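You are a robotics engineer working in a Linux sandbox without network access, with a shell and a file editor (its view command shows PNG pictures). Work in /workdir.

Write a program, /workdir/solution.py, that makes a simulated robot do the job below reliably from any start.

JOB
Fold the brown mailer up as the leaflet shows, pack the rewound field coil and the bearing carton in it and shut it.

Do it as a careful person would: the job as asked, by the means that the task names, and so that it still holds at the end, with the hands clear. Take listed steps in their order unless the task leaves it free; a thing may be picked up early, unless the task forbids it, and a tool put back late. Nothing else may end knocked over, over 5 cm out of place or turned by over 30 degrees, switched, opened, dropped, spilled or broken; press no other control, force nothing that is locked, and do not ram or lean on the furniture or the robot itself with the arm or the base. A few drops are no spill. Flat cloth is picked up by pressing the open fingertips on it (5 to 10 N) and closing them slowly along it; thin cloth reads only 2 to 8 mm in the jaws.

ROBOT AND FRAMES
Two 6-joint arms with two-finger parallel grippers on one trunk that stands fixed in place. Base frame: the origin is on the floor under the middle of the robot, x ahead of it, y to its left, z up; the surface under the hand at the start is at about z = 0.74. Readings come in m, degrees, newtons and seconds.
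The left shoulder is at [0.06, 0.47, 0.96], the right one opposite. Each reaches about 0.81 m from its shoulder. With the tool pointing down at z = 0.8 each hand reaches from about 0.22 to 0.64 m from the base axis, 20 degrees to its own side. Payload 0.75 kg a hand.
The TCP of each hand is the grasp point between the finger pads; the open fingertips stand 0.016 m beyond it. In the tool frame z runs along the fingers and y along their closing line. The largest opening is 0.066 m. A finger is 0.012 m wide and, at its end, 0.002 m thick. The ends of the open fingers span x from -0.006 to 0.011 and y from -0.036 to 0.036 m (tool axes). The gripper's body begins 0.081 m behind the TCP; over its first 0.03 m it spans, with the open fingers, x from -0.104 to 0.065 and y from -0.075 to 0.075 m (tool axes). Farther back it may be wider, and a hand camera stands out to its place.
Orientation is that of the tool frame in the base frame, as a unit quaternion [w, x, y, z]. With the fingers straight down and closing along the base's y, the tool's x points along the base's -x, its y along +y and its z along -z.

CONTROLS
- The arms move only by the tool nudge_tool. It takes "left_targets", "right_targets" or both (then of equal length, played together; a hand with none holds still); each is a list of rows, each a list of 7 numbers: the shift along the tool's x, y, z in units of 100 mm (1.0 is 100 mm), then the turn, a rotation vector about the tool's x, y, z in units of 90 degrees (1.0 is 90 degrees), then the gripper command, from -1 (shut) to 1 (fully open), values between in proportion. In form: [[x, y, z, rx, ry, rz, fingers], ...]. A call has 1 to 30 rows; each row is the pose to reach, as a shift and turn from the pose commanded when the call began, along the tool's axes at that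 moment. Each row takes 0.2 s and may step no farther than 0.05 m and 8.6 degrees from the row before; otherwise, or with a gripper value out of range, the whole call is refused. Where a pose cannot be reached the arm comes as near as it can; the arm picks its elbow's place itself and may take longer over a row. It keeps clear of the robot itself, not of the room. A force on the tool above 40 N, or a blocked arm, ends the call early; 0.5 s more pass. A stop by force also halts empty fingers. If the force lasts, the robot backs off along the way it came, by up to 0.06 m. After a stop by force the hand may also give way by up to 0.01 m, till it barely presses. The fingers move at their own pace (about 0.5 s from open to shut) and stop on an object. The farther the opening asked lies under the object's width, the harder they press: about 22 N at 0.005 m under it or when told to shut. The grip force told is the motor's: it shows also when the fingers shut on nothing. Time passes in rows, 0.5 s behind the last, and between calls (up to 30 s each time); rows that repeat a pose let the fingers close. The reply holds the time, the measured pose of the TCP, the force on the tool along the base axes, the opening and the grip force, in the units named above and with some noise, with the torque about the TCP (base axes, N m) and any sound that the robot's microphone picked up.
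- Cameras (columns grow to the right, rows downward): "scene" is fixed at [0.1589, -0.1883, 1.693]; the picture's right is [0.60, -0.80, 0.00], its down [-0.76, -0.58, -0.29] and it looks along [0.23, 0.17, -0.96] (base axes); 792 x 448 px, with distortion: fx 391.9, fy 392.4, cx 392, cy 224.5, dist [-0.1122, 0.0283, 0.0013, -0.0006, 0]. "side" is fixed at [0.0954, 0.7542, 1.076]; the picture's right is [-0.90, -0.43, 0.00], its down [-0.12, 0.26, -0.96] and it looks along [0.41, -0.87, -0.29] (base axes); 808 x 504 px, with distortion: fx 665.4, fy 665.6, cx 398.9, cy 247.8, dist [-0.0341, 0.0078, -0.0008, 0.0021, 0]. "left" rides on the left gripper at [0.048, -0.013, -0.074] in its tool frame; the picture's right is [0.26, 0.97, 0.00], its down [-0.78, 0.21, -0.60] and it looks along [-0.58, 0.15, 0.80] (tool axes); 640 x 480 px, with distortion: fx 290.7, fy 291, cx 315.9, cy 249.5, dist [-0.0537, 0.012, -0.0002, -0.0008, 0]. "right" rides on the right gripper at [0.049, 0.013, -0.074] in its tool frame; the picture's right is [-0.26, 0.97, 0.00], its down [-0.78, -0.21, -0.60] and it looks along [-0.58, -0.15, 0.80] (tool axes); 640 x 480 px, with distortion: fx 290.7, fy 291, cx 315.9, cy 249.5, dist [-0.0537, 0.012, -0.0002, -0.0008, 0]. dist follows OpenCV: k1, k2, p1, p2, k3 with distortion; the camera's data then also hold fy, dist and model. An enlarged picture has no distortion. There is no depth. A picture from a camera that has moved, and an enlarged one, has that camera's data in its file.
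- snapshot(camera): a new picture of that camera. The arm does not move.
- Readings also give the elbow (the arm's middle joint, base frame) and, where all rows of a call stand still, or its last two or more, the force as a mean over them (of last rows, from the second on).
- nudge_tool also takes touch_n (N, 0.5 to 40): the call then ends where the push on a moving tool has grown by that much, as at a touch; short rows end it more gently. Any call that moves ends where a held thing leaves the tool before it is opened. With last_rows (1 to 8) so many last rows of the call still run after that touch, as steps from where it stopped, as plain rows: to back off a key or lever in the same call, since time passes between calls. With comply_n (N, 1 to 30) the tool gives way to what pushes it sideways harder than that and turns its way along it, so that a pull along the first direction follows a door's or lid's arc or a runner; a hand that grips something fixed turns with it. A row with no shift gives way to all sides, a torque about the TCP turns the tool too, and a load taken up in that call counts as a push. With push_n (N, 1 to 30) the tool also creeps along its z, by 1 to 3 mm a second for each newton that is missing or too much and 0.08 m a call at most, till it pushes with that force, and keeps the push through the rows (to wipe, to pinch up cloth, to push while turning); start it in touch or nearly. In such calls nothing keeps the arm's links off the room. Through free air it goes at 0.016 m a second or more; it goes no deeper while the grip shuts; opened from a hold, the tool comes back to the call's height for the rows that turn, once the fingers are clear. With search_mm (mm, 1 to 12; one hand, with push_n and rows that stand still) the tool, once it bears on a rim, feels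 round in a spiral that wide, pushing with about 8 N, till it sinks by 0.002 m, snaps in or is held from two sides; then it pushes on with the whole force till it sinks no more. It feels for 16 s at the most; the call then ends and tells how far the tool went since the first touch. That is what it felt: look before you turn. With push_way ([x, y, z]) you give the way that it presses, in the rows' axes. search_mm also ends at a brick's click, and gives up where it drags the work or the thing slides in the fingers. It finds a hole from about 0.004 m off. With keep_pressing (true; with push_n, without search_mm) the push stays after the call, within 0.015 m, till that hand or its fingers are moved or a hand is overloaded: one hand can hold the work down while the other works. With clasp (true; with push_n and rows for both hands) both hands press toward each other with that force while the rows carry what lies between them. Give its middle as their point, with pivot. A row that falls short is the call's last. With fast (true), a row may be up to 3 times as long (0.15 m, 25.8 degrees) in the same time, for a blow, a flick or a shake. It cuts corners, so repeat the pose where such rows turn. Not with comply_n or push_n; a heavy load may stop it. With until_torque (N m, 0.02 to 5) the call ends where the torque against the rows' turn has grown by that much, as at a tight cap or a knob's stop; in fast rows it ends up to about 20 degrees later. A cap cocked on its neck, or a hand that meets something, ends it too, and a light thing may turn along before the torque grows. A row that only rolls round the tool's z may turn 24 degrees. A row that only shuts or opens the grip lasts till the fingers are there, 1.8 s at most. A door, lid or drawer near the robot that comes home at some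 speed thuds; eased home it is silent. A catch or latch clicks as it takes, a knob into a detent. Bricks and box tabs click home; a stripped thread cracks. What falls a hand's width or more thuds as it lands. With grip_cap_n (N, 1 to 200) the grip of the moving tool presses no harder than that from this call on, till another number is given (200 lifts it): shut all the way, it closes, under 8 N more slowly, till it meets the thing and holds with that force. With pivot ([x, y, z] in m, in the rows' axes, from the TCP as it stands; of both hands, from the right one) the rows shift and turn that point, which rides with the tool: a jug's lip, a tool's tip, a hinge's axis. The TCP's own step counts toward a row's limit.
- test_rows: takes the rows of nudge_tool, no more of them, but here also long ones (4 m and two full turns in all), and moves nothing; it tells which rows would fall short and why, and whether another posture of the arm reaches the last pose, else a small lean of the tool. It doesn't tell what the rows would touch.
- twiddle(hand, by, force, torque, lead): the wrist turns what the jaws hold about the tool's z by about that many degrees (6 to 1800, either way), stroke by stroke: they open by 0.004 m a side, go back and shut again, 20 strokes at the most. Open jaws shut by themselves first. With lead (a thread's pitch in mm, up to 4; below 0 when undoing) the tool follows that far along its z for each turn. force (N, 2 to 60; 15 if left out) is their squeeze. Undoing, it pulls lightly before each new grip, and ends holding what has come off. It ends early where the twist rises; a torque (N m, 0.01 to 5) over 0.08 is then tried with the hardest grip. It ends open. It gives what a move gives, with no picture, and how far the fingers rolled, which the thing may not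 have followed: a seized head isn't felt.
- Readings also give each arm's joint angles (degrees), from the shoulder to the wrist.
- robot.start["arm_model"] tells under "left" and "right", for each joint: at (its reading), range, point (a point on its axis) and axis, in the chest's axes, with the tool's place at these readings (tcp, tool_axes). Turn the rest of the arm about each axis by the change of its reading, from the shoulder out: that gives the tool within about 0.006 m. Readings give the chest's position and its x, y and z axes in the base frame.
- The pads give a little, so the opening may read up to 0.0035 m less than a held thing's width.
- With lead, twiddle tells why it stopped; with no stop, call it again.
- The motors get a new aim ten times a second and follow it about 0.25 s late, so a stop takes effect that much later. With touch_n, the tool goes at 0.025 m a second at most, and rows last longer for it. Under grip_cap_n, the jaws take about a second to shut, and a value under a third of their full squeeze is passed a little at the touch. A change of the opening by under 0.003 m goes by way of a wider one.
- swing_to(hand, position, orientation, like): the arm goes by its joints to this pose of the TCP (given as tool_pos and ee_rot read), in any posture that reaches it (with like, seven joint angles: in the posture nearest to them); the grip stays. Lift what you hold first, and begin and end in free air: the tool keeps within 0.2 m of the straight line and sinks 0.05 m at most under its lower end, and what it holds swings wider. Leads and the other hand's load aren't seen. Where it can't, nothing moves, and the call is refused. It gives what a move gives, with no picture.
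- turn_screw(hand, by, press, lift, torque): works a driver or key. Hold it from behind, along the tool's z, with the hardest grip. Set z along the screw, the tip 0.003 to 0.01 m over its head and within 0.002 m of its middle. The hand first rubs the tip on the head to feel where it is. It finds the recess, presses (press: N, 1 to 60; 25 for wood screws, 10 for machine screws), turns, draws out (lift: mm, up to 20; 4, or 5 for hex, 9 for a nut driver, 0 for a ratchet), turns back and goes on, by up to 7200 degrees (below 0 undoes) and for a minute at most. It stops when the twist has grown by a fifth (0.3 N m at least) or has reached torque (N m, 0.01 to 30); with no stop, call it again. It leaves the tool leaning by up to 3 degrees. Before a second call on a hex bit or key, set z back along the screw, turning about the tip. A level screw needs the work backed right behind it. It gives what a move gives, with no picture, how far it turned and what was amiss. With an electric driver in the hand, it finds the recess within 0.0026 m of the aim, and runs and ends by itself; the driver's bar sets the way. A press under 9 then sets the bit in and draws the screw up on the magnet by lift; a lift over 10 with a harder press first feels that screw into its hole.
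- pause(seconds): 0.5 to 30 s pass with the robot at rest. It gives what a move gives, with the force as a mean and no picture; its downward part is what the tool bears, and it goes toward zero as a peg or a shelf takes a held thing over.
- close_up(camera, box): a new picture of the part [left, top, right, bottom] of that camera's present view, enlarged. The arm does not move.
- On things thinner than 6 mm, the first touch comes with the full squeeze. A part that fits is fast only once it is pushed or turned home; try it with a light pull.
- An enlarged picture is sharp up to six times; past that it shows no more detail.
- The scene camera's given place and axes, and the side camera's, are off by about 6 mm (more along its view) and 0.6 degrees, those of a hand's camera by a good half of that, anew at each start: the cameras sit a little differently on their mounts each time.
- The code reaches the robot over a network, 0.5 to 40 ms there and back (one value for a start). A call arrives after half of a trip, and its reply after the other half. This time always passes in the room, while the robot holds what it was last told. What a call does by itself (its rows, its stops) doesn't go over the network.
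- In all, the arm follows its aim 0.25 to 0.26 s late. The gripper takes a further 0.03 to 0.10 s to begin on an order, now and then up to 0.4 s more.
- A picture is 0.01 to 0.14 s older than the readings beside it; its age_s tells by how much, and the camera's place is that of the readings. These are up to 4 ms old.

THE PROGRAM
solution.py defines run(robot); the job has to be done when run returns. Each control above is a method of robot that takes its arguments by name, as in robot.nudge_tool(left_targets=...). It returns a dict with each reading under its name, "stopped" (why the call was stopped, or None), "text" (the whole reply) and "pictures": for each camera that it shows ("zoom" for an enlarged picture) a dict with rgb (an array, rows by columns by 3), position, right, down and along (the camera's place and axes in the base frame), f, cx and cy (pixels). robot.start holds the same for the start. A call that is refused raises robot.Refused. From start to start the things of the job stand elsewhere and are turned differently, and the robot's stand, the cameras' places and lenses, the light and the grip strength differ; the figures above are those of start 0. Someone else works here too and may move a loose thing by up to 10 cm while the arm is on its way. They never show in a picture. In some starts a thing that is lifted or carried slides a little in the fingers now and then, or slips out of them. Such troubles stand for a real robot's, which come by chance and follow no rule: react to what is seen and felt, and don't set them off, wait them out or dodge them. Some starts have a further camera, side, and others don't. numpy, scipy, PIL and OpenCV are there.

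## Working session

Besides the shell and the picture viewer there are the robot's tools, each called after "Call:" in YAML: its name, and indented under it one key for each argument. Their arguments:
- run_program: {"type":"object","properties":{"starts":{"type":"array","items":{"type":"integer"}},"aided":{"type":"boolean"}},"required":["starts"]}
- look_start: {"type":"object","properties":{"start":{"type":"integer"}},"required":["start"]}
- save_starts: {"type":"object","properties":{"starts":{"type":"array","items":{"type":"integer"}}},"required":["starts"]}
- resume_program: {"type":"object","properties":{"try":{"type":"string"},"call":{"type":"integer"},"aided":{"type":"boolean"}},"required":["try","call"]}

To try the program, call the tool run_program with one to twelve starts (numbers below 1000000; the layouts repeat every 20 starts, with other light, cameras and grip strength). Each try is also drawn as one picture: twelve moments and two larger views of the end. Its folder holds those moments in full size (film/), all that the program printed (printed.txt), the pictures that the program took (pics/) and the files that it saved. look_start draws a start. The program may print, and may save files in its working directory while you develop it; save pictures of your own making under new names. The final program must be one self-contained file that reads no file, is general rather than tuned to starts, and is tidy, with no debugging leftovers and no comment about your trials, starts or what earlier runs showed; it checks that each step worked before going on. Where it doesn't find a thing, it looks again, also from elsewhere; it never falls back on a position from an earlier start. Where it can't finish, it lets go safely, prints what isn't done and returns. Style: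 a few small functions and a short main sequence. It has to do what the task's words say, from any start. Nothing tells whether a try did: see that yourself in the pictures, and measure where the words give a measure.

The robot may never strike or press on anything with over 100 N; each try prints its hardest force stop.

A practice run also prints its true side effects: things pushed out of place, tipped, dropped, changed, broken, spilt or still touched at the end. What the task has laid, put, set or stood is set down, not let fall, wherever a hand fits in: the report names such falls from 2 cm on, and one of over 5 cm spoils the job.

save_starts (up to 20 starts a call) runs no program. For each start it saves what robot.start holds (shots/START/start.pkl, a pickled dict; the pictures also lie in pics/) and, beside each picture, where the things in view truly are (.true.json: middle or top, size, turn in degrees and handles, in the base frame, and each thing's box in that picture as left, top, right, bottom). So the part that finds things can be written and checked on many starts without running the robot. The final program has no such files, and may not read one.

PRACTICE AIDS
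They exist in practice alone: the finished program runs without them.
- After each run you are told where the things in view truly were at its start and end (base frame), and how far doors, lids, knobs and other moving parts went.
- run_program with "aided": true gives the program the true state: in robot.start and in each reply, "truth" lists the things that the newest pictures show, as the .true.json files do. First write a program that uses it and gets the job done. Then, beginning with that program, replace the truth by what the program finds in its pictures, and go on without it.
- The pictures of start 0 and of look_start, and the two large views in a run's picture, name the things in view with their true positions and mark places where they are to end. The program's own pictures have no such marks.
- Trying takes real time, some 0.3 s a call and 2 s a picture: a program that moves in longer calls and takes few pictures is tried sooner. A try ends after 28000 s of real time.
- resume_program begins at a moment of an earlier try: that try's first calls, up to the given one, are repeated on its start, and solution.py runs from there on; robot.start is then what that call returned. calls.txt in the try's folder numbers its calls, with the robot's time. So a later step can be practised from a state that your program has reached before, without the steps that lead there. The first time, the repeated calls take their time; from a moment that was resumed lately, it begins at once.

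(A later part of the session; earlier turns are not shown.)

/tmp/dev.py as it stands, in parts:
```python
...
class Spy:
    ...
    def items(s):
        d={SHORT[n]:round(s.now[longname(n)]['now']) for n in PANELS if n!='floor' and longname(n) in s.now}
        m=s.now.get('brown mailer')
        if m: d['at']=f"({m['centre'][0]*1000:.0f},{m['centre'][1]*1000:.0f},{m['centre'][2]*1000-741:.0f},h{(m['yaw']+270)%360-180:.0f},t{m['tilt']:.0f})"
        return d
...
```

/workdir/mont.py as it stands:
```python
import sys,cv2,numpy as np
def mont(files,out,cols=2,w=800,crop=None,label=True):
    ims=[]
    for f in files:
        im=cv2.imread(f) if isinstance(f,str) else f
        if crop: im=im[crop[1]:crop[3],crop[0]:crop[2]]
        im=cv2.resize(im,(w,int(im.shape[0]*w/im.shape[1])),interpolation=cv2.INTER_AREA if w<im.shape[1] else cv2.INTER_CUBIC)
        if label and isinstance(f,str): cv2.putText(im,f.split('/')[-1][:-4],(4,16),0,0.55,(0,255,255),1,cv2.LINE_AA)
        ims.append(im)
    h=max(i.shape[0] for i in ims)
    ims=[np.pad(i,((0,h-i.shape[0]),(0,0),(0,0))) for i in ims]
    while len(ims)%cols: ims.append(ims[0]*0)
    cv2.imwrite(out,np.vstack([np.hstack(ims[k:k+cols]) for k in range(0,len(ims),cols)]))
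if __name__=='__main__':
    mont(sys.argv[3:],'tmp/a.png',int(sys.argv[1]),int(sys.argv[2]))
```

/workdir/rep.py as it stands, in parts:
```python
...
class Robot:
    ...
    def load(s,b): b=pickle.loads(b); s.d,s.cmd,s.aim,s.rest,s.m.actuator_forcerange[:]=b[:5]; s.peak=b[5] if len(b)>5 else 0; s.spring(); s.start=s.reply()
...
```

```bash
cd /workdir; ls runs | tail -8; for s in 8 12 13; do d=$(ls -d runs/050_start$s* | head -1); echo == $d; grep -n -- "-- look" $d/lines.txt | cut -c1-150 | head -14; done; d=$(ls -d runs/050_start8*|head -1); sed -n '/^10[0-9] /,/^12[2-9] /p' $d/lines.txt | cut -c1-200 | head -30
```

```text
049_start2
049_start3
049_start4
049_start8
050_start12
050_start13
050_start4
050_start8
== runs/050_start8
13:-- look 31 warm (329,-16,4) B=-1
21:-- look 40 front (348,42,-29) F=1 B=1
28:-- look 49 front (358,58,-40) F=1
41:-- look 64 front (361,54,-40) F=16
60:-- look 85 front (363,51,-41) F=86 lfe=-9 rfe=-14
71:-- look 97 back (335,45,-2) F=85 lfe=-9 rfe=-14
94:-- look 122 back (410,-9,11) F=85 lfe=-9 rfe=-9
105:-- look 135 back (334,40,-2) F=84 lfe=-7 rfe=-9
128:-- look 160 back (394,22,14) F=83 lfe=-7 rfe=-9
138:-- look 172 back (331,41,-2) F=85 lfe=-7 rfe=-9
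161:-- look 197 back (404,8,15) F=84 lfe=-7 rfe=-9
172:-- look 210 back (335,43,-2) F=84 lfe=-7 rfe=-9
195:-- look 235 back (389,25,12) F=83 lfe=-7 rfe=-8
206:-- look 248 back (333,42,-2) F=85 lfe=-7 rfe=-8
== runs/050_start12
13:-- look 31 warm (330,69,33) F=-1
21:-- look 40 front (341,41,-3) F=1 B=1
28:-- look 49 front (361,57,-37) 
43:-- look 66 front (364,54,-37) F=16
64:-- look 89 front (365,53,-37) F=87 lfe=-12 rfe=-14
75:-- look 101 back (335,43,-2) F=85 B=1 lfe=-12 rfe=-12
98:-- look 126 back (375,-10,10) F=81 B=28 lfe=-9 lo=1 rfe=-9 ro=1
110:-- look 140 back (332,44,-2) F=84 lfe=-9 lbe=1 rfe=-9
== runs/050_start13
13:-- look 31 warm (282,-44,33) F=-1
24:-- look 43 front (299,10,12) F=-1 B=1
31:-- look 52 front (342,46,-26) F=1
38:-- look 61 front (354,60,-40) F=1
50:-- look 75 front (355,58,-40) F=16
69:-- look 96 front (356,56,-41) F=86 lfe=-12 rfe=-14
81:-- look 109 back (335,39,-2) F=85 B=1 lfe=-12 rfe=-14
106:-- look 136 back (337,-43,0) F=84 B=1 lfe=-12 rfe=-9
116:-- look 148 back (331,41,-2) F=85 B=1 lfe=-9 rfe=-9
139:-- look 173 back (334,-25,2) F=86 B=1 lfe=-9 rfe=-9
150:-- look 186 back (335,41,-2) F=85 B=1 lfe=-9 rfe=-9
174:-- look 212 back (336,-30,-1) F=86 B=1 lfe=-9 rfe=-9
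184:-- look 224 back (335,40,-2) F=85 B=1 lfe=-9 rfe=-9
209:-- look 251 back (338,-47,-1) F=81 B=1 lfe=-9 rfe=-9
100 t193 R3 tip(139,-134,55.6) e(-3.1,-0.1,-0.6) op65.9 | 
101 t195 L5 tip(-91,150,111.8) e(0.0,-0.3,1.0) op49.5 | 
102 t197 L9 tip(-60,-49,51.8) e(0.6,1.2,1.0) op49.5 | 
103 t198 L2 tip(-59,-50,52.0) e(1.7,0.1,1.2) op2.7 | at=(334,44,1,h-2,t0)
104 t199 L2 tip(-59,-50,52.0) e(1.8,-0.0,1.2) op2.7 | 
105 t200 L2 tip(-48,-34,114.1) e(2.2,0.8,-0.3) op2.7 | F=85 at=(339,50,48,h-2,t13)
106 t202 R5 tip(141,-53,37.4) e(-0.7,0.4,1.3) op65.9 | F=86 lw=2 at=(335,52,48,h-2,t12)
107 t203 L2 tip(-59,-48,63.6) e(0.9,0.7,2.7) op2.7 | F=91 B=1 L=1 lw=1 rw=3 at=(332,48,15,h-1,t5)
108 t204 L1 tip(-58,-49,62.8) e(2.1,-0.9,2.0) op2.7 | at=(333,46,15,h0,t5)
109 t205 L2 tip(-59,-50,62.8) e(1.1,-1.9,2.0) op39.4 | F=86 at=(333,46,10,h0,t6)
110 t207 L7 tip(-92,80,122.3) e(2.5,-0.4,1.4) op39.4 | lo=2
111 t210 L14 tip(-18,-30,99.4) e(-0.1,0.2,0.1) op0.3 | 
112 t211 L4 tip(-18,-30,12.8) e(0.4,0.3,1.5) op0.3 | at=(334,47,9,h0,t7)
113 t212 L3 tip(-16,-31,8.2) e(1.5,-0.9,3.8) op0.3 | F=85 B=4 lo=1 rw=8 at=(335,45,5,h1,t4)
114 t213 L2 tip(-17,-34,9.1) e(-1.1,-3.0,0.9) op11.6 | B=6 L=2 lo=0 rw=9 at=(334,48,4,h1,t3)
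115 t215 L4 tip(-31,-17,133.3) e(-2.3,-2.2,-2.6) op12.1 | B=2 L=1 rw=3 at=(333,49,8,h1,t6)
116 t216 R2 tip(143,-54,36.3) e(0.0,0.0,0.0) op65.9 | at=(333,49,7,h1,t6)
117 t217 R4 tip(141,-105,149.9) e(2.2,0.2,7.9) op65.9 | lfe=-8 lo=1 rw=2 at=(352,8,42,h0,t32)
118 t223 L30 tip(6,225,144.2) e(-0.4,-2.8,-0.2) op66.3 R30 tip(42,-278,146.5) e(15.8,-0.9,2.0) op65.9 | at=(408,-10,1,h11,t0)
119 t224 L2 tip(6,225,144.2) e(-0.5,-2.7,-0.2) op66.3 R2 tip(26,-276,148.6) e(0.1,0.4,4.2) op65.9 | 
-- look 122 back (410,-9,11) F=85 lfe=-9 rfe=-9
123 t230 L27 tip(-91,148,112.2) e(0.5,-1.7,1.4) op50.0 | F=84 lfe=-7 lo=0
```

```bash
cd /workdir; cat mk.py lib.py ed.py
```

```text
"""python3 mk.py first last [try]: dev build; with try, embed that try's checkpoint before `first`"""
import sys,glob,pickle,base64,zlib,os
src=''.join(open(f).read() for f in sorted(glob.glob('/workdir/src/*.py')))
G={}; exec(src,G); names=[n for n,_ in G['STEPS']]; a,b=names.index(sys.argv[1]),names.index(sys.argv[2]); blob=None
if len(sys.argv)>3:
    d=glob.glob(f'/workdir/runs/{sys.argv[3]}*')[0]; blob=open(f'{d}/ck_{(sys.argv+[names[a-1]])[4]}.pkl','rb').read(); print('resume',os.path.basename(d),'call',pickle.loads(blob)['n'])
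src+=f'''
BLOB={base64.b64encode(zlib.compress(blob)) if blob else None!r}
def run(robot):
    rig,box=revive(robot,BLOB and zlib.decompress(base64.b64decode(BLOB))); rig.robot.diff()
    global VERBOSE; VERBOSE={int(os.environ.get('V',0))}; done=None
    try:
        for n,f in STEPS[{a}:{b+1}]:
            f(rig,box); say(f'== {{n}} {{rig.robot.n}}'); done=n; open(f'ck_{{n}}.pkl','wb').write(dump(rig,box,n))
    except Trouble as e: print('FAIL',e)
    except Exception: print(traceback.format_exc(limit=-3))
    print('last done:',done,'moves:',' '.join(l['step'] for l in rig.robot.looks if l['kind']=='look'))
    pickle.dump(rig.robot.log,open('log.pkl','wb')); pickle.dump(rig.robot.looks,open('looks.pkl','wb')); open('lines.txt','w').write('\\n'.join(LINES))
'''
open('/workdir/solution.py','w').write(src)
import glob,pickle,os,sys,numpy as np
src=''.join(open(f).read() for f in sorted(glob.glob('/workdir/src/*.py'))); open('/tmp/dev.py','w').write(src)
exec(compile(src,'/tmp/dev.py','exec'))
np.set_printoptions(precision=2,suppress=True,linewidth=190)
def draw(view,box,k=1,crop=False):
    im=cv2.resize(np.ascontiguousarray(view.picture['rgb'][...,::-1]),None,fx=k,fy=k,interpolation=cv2.INTER_CUBIC); pn,pts,n,free=view.edges(box); at=view.pixels(carried(stacked(box),pn,pts))
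    for p,f in zip(at,free): cv2.circle(im,tuple(np.int32(((p+.5)*k-.5)*16)),int(10*k**.5),(0,255,0) if f else (255,255,0),-1,cv2.LINE_AA,4)
    if crop:
        c=np.int32(np.clip(np.median(at,0),crop,np.array(view.brown.shape[::-1])-crop)*k); r=int(crop*k); im=im[c[1]-r:c[1]+r,c[0]-r:c[0]+r]
    return im
import json,cv2
from mont import mont
def pics(d):
    L=pickle.load(open(d+'/log.pkl','rb')); F=[f for f in sorted(glob.glob(d+'/pics/*.png'),key=lambda f:int(os.path.basename(f).split('_')[0])) if not os.path.basename(f).startswith('000')]
    S=[n for n,c,kw,r in L if c in('snapshot','close_up')]; return dict(zip(S,F[len(F)-len(S):]))
def picture(f): return dict(json.load(open(f[:-3]+'json')),rgb=cv2.imread(f)[...,::-1].copy())
class FakeArm(Arm):
    def __init__(s,name,errors,q): s.name,s.side,s.errors,s.q=name,1 if name=='left' else -1,errors,q
def mailer(t): b=Mailer(t[0],t[1]); b.folds=dict(t[2]); return b
def looks(d):
    P=pics(d)
    for k in pickle.load(open(d+'/looks.pkl','rb')):
        k['files']={a:P[n] for a,n in k['calls'].items()}; k['dir']=d; yield k
def views(k): return [View(picture(f),FakeArm(a,*k['arms'][a])) for a,f in k['files'].items()]
def sub(f,a,b,n=1):
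    f=f if '/' in f or '.' in f else {'a':'src/a_arm.py','b':'src/b_box.py','c':'src/c_see.py','d':'src/d_ops.py','e':'src/e_close.py','x':'src/x_main.py','y':'src/y_dev.py','z':'src/z_steps.py'}[f]
    s=open(f).read(); assert s.count(a)>=1,(f,a); assert n==0 or s.count(a)==1,('many',f,a); open(f,'w').write(s.replace(a,b))
def fun(f,name,new):
    import re
    f={'a':'src/a_arm.py','b':'src/b_box.py','c':'src/c_see.py','d':'src/d_ops.py','e':'src/e_close.py','x':'src/x_main.py','y':'src/y_dev.py','z':'src/z_steps.py'}.get(f,f)
    s=open(f).read(); m=re.search(r'^( *)(def|class) '+name+r'\b.*\n(?:(?:\1 .*)?\n)*',s,re.M); assert m,name
    tail=len(m.group(0))-len(m.group(0).rstrip('\n')); open(f,'w').write(s[:m.start()]+(new.strip('\n')+'\n'*tail if new else '')+s[m.end():])
```

```bash
cd /workdir; python3 - <<'E'
import pickle,numpy as np
for s,n in ((8,113),(12,117),(13,127)):
    L=pickle.load(open(f'runs/050_start{s}/log.pkl','rb'))
    for c in L:
        if n-1<=c[0]<=n:
            r=c[3]; print(s,c[0],{k:v for k,v in r.items() if 'reach' in k or k in('left_tool_pos','left_joint angles','left_elbow','right_tool_pos')})
E
d=runs/049_start1; grep -B12 -A14 -m1 "R5 tip(14" $d/lines.txt | cut -c1-150 | sed -n 11,26p; grep -h -A12 -m1 "R5 tip(14" runs/050_start4/lines.txt | cut -c1-150
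```

```text
8 112 {'left_tool_pos': [0.3039, 0.0137, 0.7665], 'left_joint angles': [63.3, 38.2, 0.0, 94.7, -8.0, 28.3, -118.8], 'left_elbow': [0.1656, 0.2619, 1.1589], 'right_tool_pos': [0.4916, -0.0348, 0.7851]}
8 113 {'left_tool_pos': [0.3048, 0.0123, 0.7618], 'left_joint angles': [63.3, 38.9, 0.0, 94.7, -8.5, 27.1, -118.0], 'left_elbow': [0.1662, 0.2618, 1.1564], 'left hand out of reach, approached as far as the arm can': "row 2 (row 2: the arm would meet the robot's body; short by 0.009 m and 1.0 degrees)", 'right_tool_pos': [0.4919, -0.0351, 0.7853]}
12 116 {'left_tool_pos': [0.3023, 0.011, 0.7684], 'left_joint angles': [63.3, 38.1, 0.0, 94.3, -6.1, 28.4, -114.6], 'left_elbow': [0.1619, 0.2627, 1.1601], 'right_tool_pos': [0.4865, -0.0413, 0.7761]}
12 117 {'left_tool_pos': [0.3026, 0.0115, 0.7604], 'left_joint angles': [63.2, 39.1, 0.0, 94.3, -6.3, 27.6, -114.5], 'left_elbow': [0.1667, 0.2606, 1.156], 'left hand out of reach, approached as far as the arm can': "row 2 (row 2: the arm would meet the robot's body; short by 0.006 m and 1.0 degrees)", 'right_tool_pos': [0.4864, -0.0412, 0.776]}
13 126 {'left_tool_pos': [0.3108, 0.0115, 0.7597], 'left_joint angles': [62.7, 39.4, 0.0, 94.4, -8.6, 25.9, -121.7], 'left_elbow': [0.1673, 0.2596, 1.1519], 'right_tool_pos': [0.4777, -0.0338, 0.7842]}
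13 127 {'left_tool_pos': [0.3108, 0.0116, 0.7597], 'left_joint angles': [62.7, 39.4, 0.0, 94.4, -8.1, 26.0, -122.0], 'left_elbow': [0.1672, 0.2614, 1.1523], 'left hand out of reach, approached as far as the arm can': "row 1 (row 1: the arm would meet the robot's body; short by 0.012 m and 2.0 degrees)", 'right_tool_pos': [0.4777, -0.0337, 0.7841]}
111 t197 L2 tip(-57,-51,49.5) e(2.8,-1.1,-1.4) op2.6 | at=(350,39,1,h-1,t0)
112 t198 L2 tip(-46,-33,112.2) e(2.4,1.7,-2.0) op2.6 | F=85 at=(355,47,48,h-1,t12)
113 t199 R5 tip(141,-54,34.5) e(-1.5,-0.7,-1.6) op66.4 | F=86 lw=2 at=(353,47,48,h-1,t12)
114 t200 L2 tip(-57,-47,60.6) e(1.7,1.7,-0.3) op2.6 | F=90 B=1 L=1 lw=1 rw=3 at=(349,43,14,h0,t4)
115 t201 L1 tip(-56,-47,60.4) e(2.2,1.7,-0.5) op2.6 | at=(350,43,14,h0,t4)
116 t202 L2 tip(-57,-48,60.2) e(1.0,0.5,-0.7) op40.2 | F=87 at=(350,43,10,h0,t4)
117 t204 L7 tip(-92,81,122.2) e(-0.9,0.2,1.3) op40.2 | lo=2 lt=1 rw=2 at=(351,43,11,h0,t4)
118 t207 L14 tip(-18,-29,99.4) e(0.3,1.0,0.1) op0.1 | at=(351,44,11,h0,t4)
119 t209 L4 tip(-20,-31,12.5) e(-2.2,-0.9,1.2) op0.1 | F=86 at=(351,44,8,h1,t5)
120 t210 L3 tip(-19,-30,6.0) e(-1.4,-0.4,1.7) op0.1 | F=82 B=6 lo=1 rw=9 at=(352,44,3,h1,t3)
121 t211 L1 tip(-20,-30,5.3) e(-1.5,0.2,1.0) op0.1 | F=81 B=8 L=2 rw=11 at=(352,44,2,h1,t1)
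122 t215 R20 tip(12,-73,77.3) e(-0.3,-2.0,-3.1) op47.1 | F=80 B=109 L=1 rw=1 ro=1 at=(350,44,1,h0,t0)
123 t221 | at=(350,44,0,h0,t0)
124 t225 R17 tip(96,-172,86.9) e(0.2,-2.0,-6.0) op46.6 | B=57
125 t226 L6 tip(-30,80,103.8) e(1.1,-0.2,-0.5) op0.1 | 
126 t233 L29 tip(-5,233,145.2) e(1.3,-0.2,0.8) op66.1 R29 tip(7,-269,143.5) e(0.7,2.2,-0.9) op65.3 | 
114 t221 R5 tip(141,-54,35.9) e(-1.4,-0.4,-0.1) op66.1 | F=87 lw=2 at=(341,47,45,h-2,t12)
115 t222 L2 tip(-56,-47,61.3) e(3.2,1.3,0.4) op2.1 | F=91 lw=1 rw=3 at=(338,43,13,h0,t5)
116 t222 L1 tip(-56,-48,61.5) e(3.7,0.9,0.6) op2.1 | at=(339,43,13,h0,t5)
117 t224 L2 tip(-55,-49,61.8) e(4.3,-0.3,0.9) op40.3 | F=87 at=(340,42,9,h0,t6)
118 t226 L7 tip(-93,80,121.4) e(0.7,-0.7,0.6) op40.3 | lo=2
119 t230 L14 tip(-17,-30,99.1) e(0.5,0.5,-0.2) op0.0 | 
120 t231 L4 tip(-18,-29,11.7) e(0.1,0.7,0.4) op0.0 | lo=1 rw=2
121 t232 L3 tip(-17,-29,6.1) e(0.5,1.1,1.9) op0.0 | F=83 B=7 L=2 rw=12 at=(341,42,2,h1,t2)
122 t233 L1 tip(-17,-29,5.4) e(0.6,1.3,1.1) op0.0 | F=82 B=9 rw=14 at=(341,43,1,h1,t0)
123 t237 R20 tip(13,-72,78.2) e(0.7,-0.8,-2.3) op47.3 | F=81 B=108 L=1 rw=2 at=(340,42,0,h0,t0)
124 t243 | B=109 L=0
125 t247 R17 tip(97,-170,91.2) e(0.7,-0.8,-1.7) op46.8 | B=57 L=1
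126 t248 L6 tip(-32,78,102.8) e(0.5,-2.0,-1.5) op0.0 | lo=0
```

```bash
cd /workdir; cat tmp/reach.py; d=runs/050_start4; grep -- "-- look" $d/lines.txt | cut -c1-130 | sed -n '6,30p'; grep -A48 "== square" $d/lines.txt | cut -c1-150 | tail -34
```

```text
import sys; sys.path.insert(0,'.')
from lib import *; import lib,rep
start=rep.Robot().start
class Dry(Rig):
    def send(s,plans,**k):
        for arm,p in plans.items():
            for r in p:
                m=np.degrees(np.minimum(r[1]-LIMITS[0],LIMITS[1]-r[1])); 
                if m.min()<s.worst[0]: s.worst=(m.min(),arm.name[0]+str(m.argmin()+1))
            _,arm.goal,arm.way,arm.grip,arm.load=p[-1]; arm.q=arm.goal; arm.opening=max(arm.grip,50 if s.op=='start_front' else 3)
    def jaws(s,arm,o,**k): arm.grip=o; arm.opening=max(o,50 if s.op=='start_front' else 3); s.clicks+=1
    def wait(s,t): pass
Arm.learn=lambda s,b:None
L0=LIMITS.copy()
def both(*p): return {f'{s} {k}':v for s in('left','right') for k,v in p}
st={}; OPS=[]
def add(f,n,**new): st.update({k.replace('_',' '):v for k,v in new.items()}); OPS.append((f,n,dict(st)))
add(start_front,0); add(fold_front,0,front=15); add(start_back,0,front=88); add(fold_back,0,back=55); add(fold_ears,1,back=88); add(fold_ears,-1); add(square_back,0,back=75)
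add(start_side,1,back=88); add(fold_side,1); add(start_side,-1); add(fold_side,-1); add(crease_tuck,-1); add(fold_wing,1,tuck=57); add(fold_wing,-1,left_wing=91); add(shut_lid,0,right_wing=103)
def trial(f,n,folds,x,y,h):
    class R: pass
    R.start=start; rig=Dry(R); rig.worst=(99,''); rig.op=f.__name__; retire(rig,*rig.arms); box=Mailer((x,y,740),h); box.folds.update(folds)
    try: f(rig,box,*(rig.arms[::n] if n else ()))
    except Trouble as e: return 'XX'
    return f'{rig.worst[0]:.0f}{rig.worst[1]}'
OPS[:0]=[(lambda r,b:drag(r,b,-40),0,{}),(lambda r,b:slide(r,b,-2),0,dict(front=87))]
if __name__=='__main__':
    P=eval(sys.argv[1]); print(' '*14,*[f'{str(p).replace(" ",""):>13}' for p in P])
    for f,n,folds in OPS[slice(*eval(sys.argv[2]))]: print(f'{f.__name__:12}{n:2}',*[f'{trial(f,n,folds,*p):>13}' for p in P])
-- look 93 front (367,55,-40) F=88 lfe=-13 rfe=-14
-- look 105 back (338,41,-2) F=85 B=1 lfe=-13 rfe=-13
-- look 130 back (341,43,0) F=81 B=57 lfe=-13 lw=1 li=1 rfe=-13 rw=2
-- look 149 back (340,43,0) F=81 B=84 lfe=-13 lbe=-3 lw=1 rfe=-13 rbe=-3 rw=2
-- look 172 earsL (348,38,-6) F=74 B=79 lfe=98 lbe=90 lt=1 rfe=-13 rbe=-3 rw=2
-- look 195 earsR (349,43,-6) F=78 B=76 lfe=95 lbe=90 lt=1 rfe=89 rbe=89
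-- look 209 square (347,44,-7) F=78 B=85 lfe=95 lbe=90 lt=1 rfe=89 rbe=89
-- look 232 sideL (347,45,-7) F=85 B=80 lfe=98 lbe=90 lo=47 lt=36 li=7 rfe=89 rbe=89 rt=1 ri=1
-- look 267 sideL (348,44,-7) F=86 B=83 lfe=89 lbe=90 lo=49 lt=40 li=64 rfe=89 rbe=89 rt=1 ri=1
-- look 286 sideL (352,42,-8) F=86 B=84 lfe=92 lbe=90 lo=51 lt=44 li=54 rfe=89 rbe=89 rt=1 ri=1
-- look 299 sideL (337,43,-2) F=85 B=82 lfe=92 lbe=90 lo=51 lt=44 li=54 rfe=89 rbe=89 rt=1 ri=1
-- look 318 sideL (339,41,-2) F=87 B=84 lfe=98 lbe=90 lo=51 lt=50 li=30 rfe=89 rbe=89 rt=1 ri=1
-- look 337 sideL (344,40,-2) F=85 B=82 lfe=98 lbe=90 lo=52 lt=50 li=34 rfe=89 rbe=89 rt=1 ri=1
224 t490 L11 tip(-12,205,184.0) e(1.3,0.4,-0.8) op64.0 | lfe=98 lt=36 li=7 ri=1 at=(346,39,1,h-8,t0)
225 t490 R1 tip(-62,-49,51.4) e(2.9,1.2,1.2) op2.4 | at=(346,42,1,h-7,t0)
226 t492 R2 tip(-63,-48,51.7) e(2.4,1.8,1.4) op40.4 | at=(346,44,0,h-7,t0)
227 t494 R7 tip(-80,-181,110.1) e(0.1,1.8,-0.2) op40.4 | lbe=90 lo=47
228 t501 L30 tip(-24,228,143.4) e(-0.3,0.8,-1.0) op64.0 R30 tip(-5,-235,127.3) e(-0.6,0.4,-1.0) op66.1 | 
229 t503 L9 tip(-24,228,143.7) e(-0.3,0.4,-0.7) op64.0 R9 tip(35,-275,143.2) e(-0.1,-0.7,-1.2) op66.1 | 
-- look 232 sideL (347,45,-7) F=85 B=80 lfe=98 lbe=90 lo=47 lt=36 li=7 rfe=89 rbe=89 rt=1 ri=1
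233 t509 R27 tip(-90,-150,111.2) e(0.9,-0.4,0.4) op49.7 | 
234 t511 R6 tip(-58,-48,52.5) e(2.3,1.5,1.6) op49.7 | 
235 t512 R2 tip(-60,-50,49.8) e(0.9,-0.4,-1.0) op49.7 | 
236 t513 R2 tip(-61,-50,49.7) e(-0.1,-0.4,-1.1) op2.2 | F=86 B=79 at=(346,44,1,h-7,t0)
237 t514 R2 tip(-61,-50,49.7) e(-0.1,-0.5,-1.1) op2.2 | 
238 t515 R2 tip(-61,-50,49.7) e(0.3,-0.4,-1.1) op2.2 | 
239 t516 R1 tip(-61,-51,49.6) e(0.3,-0.6,-1.2) op2.2 | F=85
240 t519 L15 tip(-12,218,129.2) e(-0.4,0.2,-0.1) op64.0 | at=(346,43,1,h-7,t0)
241 t520 L3 tip(-11,214,62.3) e(0.4,1.5,-0.1) op64.0 | lo=46
242 t523 L12 tip(-14,89,70.0) e(-2.6,-1.2,-0.1) op49.3 | B=80 lfe=103 lbe=96 lo=91 lt=65 li=14 at=(346,43,0,h-7,t0)
243 t525 L4 tip(-11,77,51.9) e(0.7,0.1,2.1) op40.3 | B=81 lfe=100 lbe=97 lt=73 li=47
244 t527 L3 tip(-12,78,35.4) e(0.0,-0.9,1.3) op35.4 | lfe=91 lbe=89 lo=88 li=71
245 t528 L3 tip(-10,84,24.6) e(2.0,-1.0,2.5) op17.6 | lbe=92 lo=90 lt=70 li=99
246 t528 L1 tip(-13,81,13.9) e(-1.4,-2.3,1.9) op27.7 | lfe=90 lbe=89 lo=89 lt=68 li=95
247 t530 L4 tip(-13,88,12.2) e(-0.7,-2.5,0.2) op9.1 | B=82 lbe=90 lo=90 lt=67 li=113 ro=0 at=(346,42,1,h-7,t0)
248 t531 L2 tip(-13,88,12.3) e(-1.1,-2.3,0.3) op9.1 | lt=66
249 t532 L1 tip(-14,89,12.7) e(-1.5,-1.4,0.7) op8.3 | lt=68 li=112 at=(346,43,1,h-7,t0)
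250 t532 L1 tip(-13,89,12.9) e(-0.8,-1.3,1.0) op8.4 | lt=69 li=111
251 t533 L1 tip(-12,89,15.0) e(0.5,-1.2,3.0) op9.4 | lt=71 li=109 ro=1 at=(347,42,2,h-7,t1)
252 t534 L2 tip(-12,87,12.5) e(-0.6,-2.6,0.5) op8.2 | lt=62 li=117 at=(346,42,1,h-7,t0)
253 t535 L1 tip(-13,89,12.0) e(-1.4,-0.9,0.0) op30.5 | lbe=89 lt=61 li=110
254 t536 L2 tip(-13,89,12.1) e(-1.4,-0.8,0.1) op30.5 | 
255 t537 L4 tip(-11,91,89.4) e(0.8,0.7,-2.6) op30.1 | L=0 lfe=89 lbe=88 lo=51 lt=40 li=65
256 t538 L2 tip(-11,89,76.7) e(0.8,0.6,0.7) op0.0 | lo=50 lt=41 li=68
257 t539 L1 tip(-13,88,68.9) e(-0.7,-0.3,1.9) op0.0 | lbe=90 lt=45 li=74 at=(346,42,0,h-7,t0)
258 t540 L1 tip(-13,86,68.5) e(-0.6,-2.1,2.5) op0.0 | lbe=94 lo=51
259 t540 L1 tip(-13,86,68.3) e(-0.6,-2.1,3.3) op0.0 | 
```

```bash
cd /workdir; d=runs/050_start4; sed -n '/^21[2-9] /p;/^22[0-3] /p' $d/lines.txt | cut -c1-140; echo; sed -n '/^15[3-9] /p;/^16[0-6] /p' $d/lines.txt | cut -c1-130; echo; sed -n '/^27[5-8] /p' $d/lines.txt | cut -c1-170; sed -n '/^6[3-7] /p' $d/lines.txt | cut -c1-150; echo; sed -n '/^3[2-7] /p' runs/050_start13/lines.txt | cut -c1-210
```

```text
212 t467 R2 tip(-61,-49,51.2) e(3.9,1.1,0.9) op2.6 | F=84 B=83 at=(347,43,1,h-7,t0)
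213 t468 R2 tip(-61,-49,51.2) e(3.9,1.1,0.9) op2.6 | 
214 t475 L30 tip(-14,245,123.8) e(-0.2,-0.3,-1.5) op66.2 | F=85 at=(347,43,0,h-7,t0)
215 t476 L1 tip(-14,245,123.5) e(-0.8,-0.2,-1.7) op66.2 | 
216 t477 L3 tip(-12,246,79.4) e(1.3,0.5,-0.8) op66.2 | 
217 t478 R2 tip(-54,-63,92.2) e(3.1,0.6,-2.0) op2.6 | F=78 B=80 ro=4 rt=2 at=(347,38,38,h-7,t16)
218 t479 L4 tip(-13,170,74.0) e(0.5,-0.2,-1.2) op66.2 | ri=2 at=(345,39,38,h-8,t17)
219 t480 R3 tip(-61,-50,54.8) e(4.4,0.3,4.5) op2.6 | F=84 B=79 lo=20 lt=6 li=5 ro=1 rt=1 at=(347,41,2,h-8,t2)
220 t481 R1 tip(-62,-51,51.1) e(3.2,-1.3,0.9) op2.8 | F=85 at=(346,39,1,h-8,t0)
221 t483 L6 tip(-14,129,122.1) e(-0.2,-5.0,1.2) op66.2 | lo=53 lt=7 li=6
222 t485 L6 tip(-16,65,124.2) e(-2.7,-3.1,1.2) op52.2 | lw=0 lo=90 lt=6 li=5 at=(346,39,0,h-8,t0)
223 t487 L6 tip(-12,23,82.9) e(1.0,3.2,-2.2) op45.2 | B=80 lfe=103 lbe=99 lo=91 lt=73 li=20

153 t313 R1 tip(-15,-26,5.1) e(0.5,-0.9,0.9) op0.1 | 
154 t319 L27 tip(81,169,122.0) e(-0.5,0.1,1.3) op0.0 | 
155 t321 L5 tip(74,126,39.8) e(-3.8,0.2,-1.0) op0.0 | lbe=-1
156 t323 L7 tip(39,131,40.4) e(6.3,8.5,-1.9) op0.0 | B=98 lbe=21 lo=-1 lt=1 at=(338,44,1,h1,t0)
157 t324 L7 tip(16,88,37.6) e(-0.4,0.5,-0.6) op0.0 | B=92 lbe=103 lo=0 at=(338,43,0,h1,t0)
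158 t326 L6 tip(35,58,30.4) e(2.7,0.6,0.7) op0.0 | B=82 lbe=150
159 t337 | B=81 lbe=151
160 t339 L9 tip(20,160,66.1) e(0.2,-1.7,-1.6) op0.0 | B=80 lbe=90
161 t340 L4 tip(-89,163,122.8) e(-2.6,-1.6,2.4) op0.0 | 
162 t342 L5 tip(-85,123,42.6) e(-0.6,1.2,2.0) op0.0 | 
163 t344 L7 tip(-36,123,42.0) e(-0.1,-1.7,-0.2) op0.0 | F=89 lfe=41
164 t346 L7 tip(-6,95,38.4) e(10.0,5.3,-0.3) op0.0 | F=88 B=79 lfe=90 lw=-1 at=(340,42,0,h-1,t0)
165 t348 L6 tip(-33,56,28.6) e(-0.9,-1.3,-1.1) op0.0 | F=74 lfe=162 at=(347,37,0,h-6,t0)
166 t358 | lfe=164

275 t567 L3 tip(-12,213,61.5) e(-0.5,0.8,-0.8) op65.8 | 
276 t570 L12 tip(-16,86,71.6) e(-4.8,-4.8,1.5) op50.8 | lbe=94 lo=62 lt=47 li=67 at=(349,42,0,h-7,t0)
277 t572 L4 tip(-15,67,68.8) e(-3.4,-9.3,19.0) op40.5 | B=92 lfe=92 lbe=140 lo=80 lt=82 li=26
278 t573 L3 tip(-12,63,70.8) e(0.1,-14.6,36.6) op47.4 | B=88 lbe=124 lt=68 li=41 at=(351,40,0,h-8,t0) !stopped in row 3 (left hand): the force on the tool passed its limi
63 t126 L2 tip(-80,0,3.1) e(0.5,0.3,1.3) op60.0 | 
64 t127 L2 tip(-82,-0,2.7) e(-3.3,-0.1,1.6) op57.5 | 
65 t128 L1 tip(-81,0,6.1) e(-4.2,0.1,1.6) op57.0 | F=7 at=(362,57,0,h-39,t0)
66 t130 L6 tip(-74,-1,22.4) e(-4.9,-0.9,2.7) op64.7 | F=13 ri=0 at=(365,53,1,h-39,t0) !stopped in row 6 (left hand): the force on the tool passed its 
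67 t132 L2 tip(-75,-1,23.5) e(-0.5,-0.2,1.1) op66.1 | at=(364,55,1,h-39,t0)

32 t71 L14 tip(43,166,64.9) e(0.8,0.9,0.9) op0.0 R14 tip(19,-167,62.8) e(-2.4,-1.7,-1.2) op0.0 | 
33 t72 L3 tip(42,166,10.4) e(0.0,1.2,-1.6) op0.0 R3 tip(22,-167,11.3) e(0.5,-1.9,-0.7) op0.0 | 
34 t74 L3 tip(42,168,4.8) e(0.1,3.2,0.8) op0.0 R3 tip(20,-167,4.9) e(-0.9,-2.1,0.9) op0.0 | at=(286,-42,1,h33,t0)
35 t79 L25 tip(3,151,2.5) e(-37.9,-13.8,-1.5) op0.0 R25 tip(32,-173,4.6) e(10.0,-8.6,0.7) op0.0 | at=(303,19,1,h11,t0) !stopped in row 23 (left hand): the force on the tool passed its limit at 47 N (the reading
36 t80 L2 tip(2,151,2.7) e(-0.3,-0.0,0.2) op11.9 | at=(303,18,1,h11,t0)
37 t81 L4 tip(3,165,135.0) e(2.1,-1.1,0.2) op11.9 | 
```

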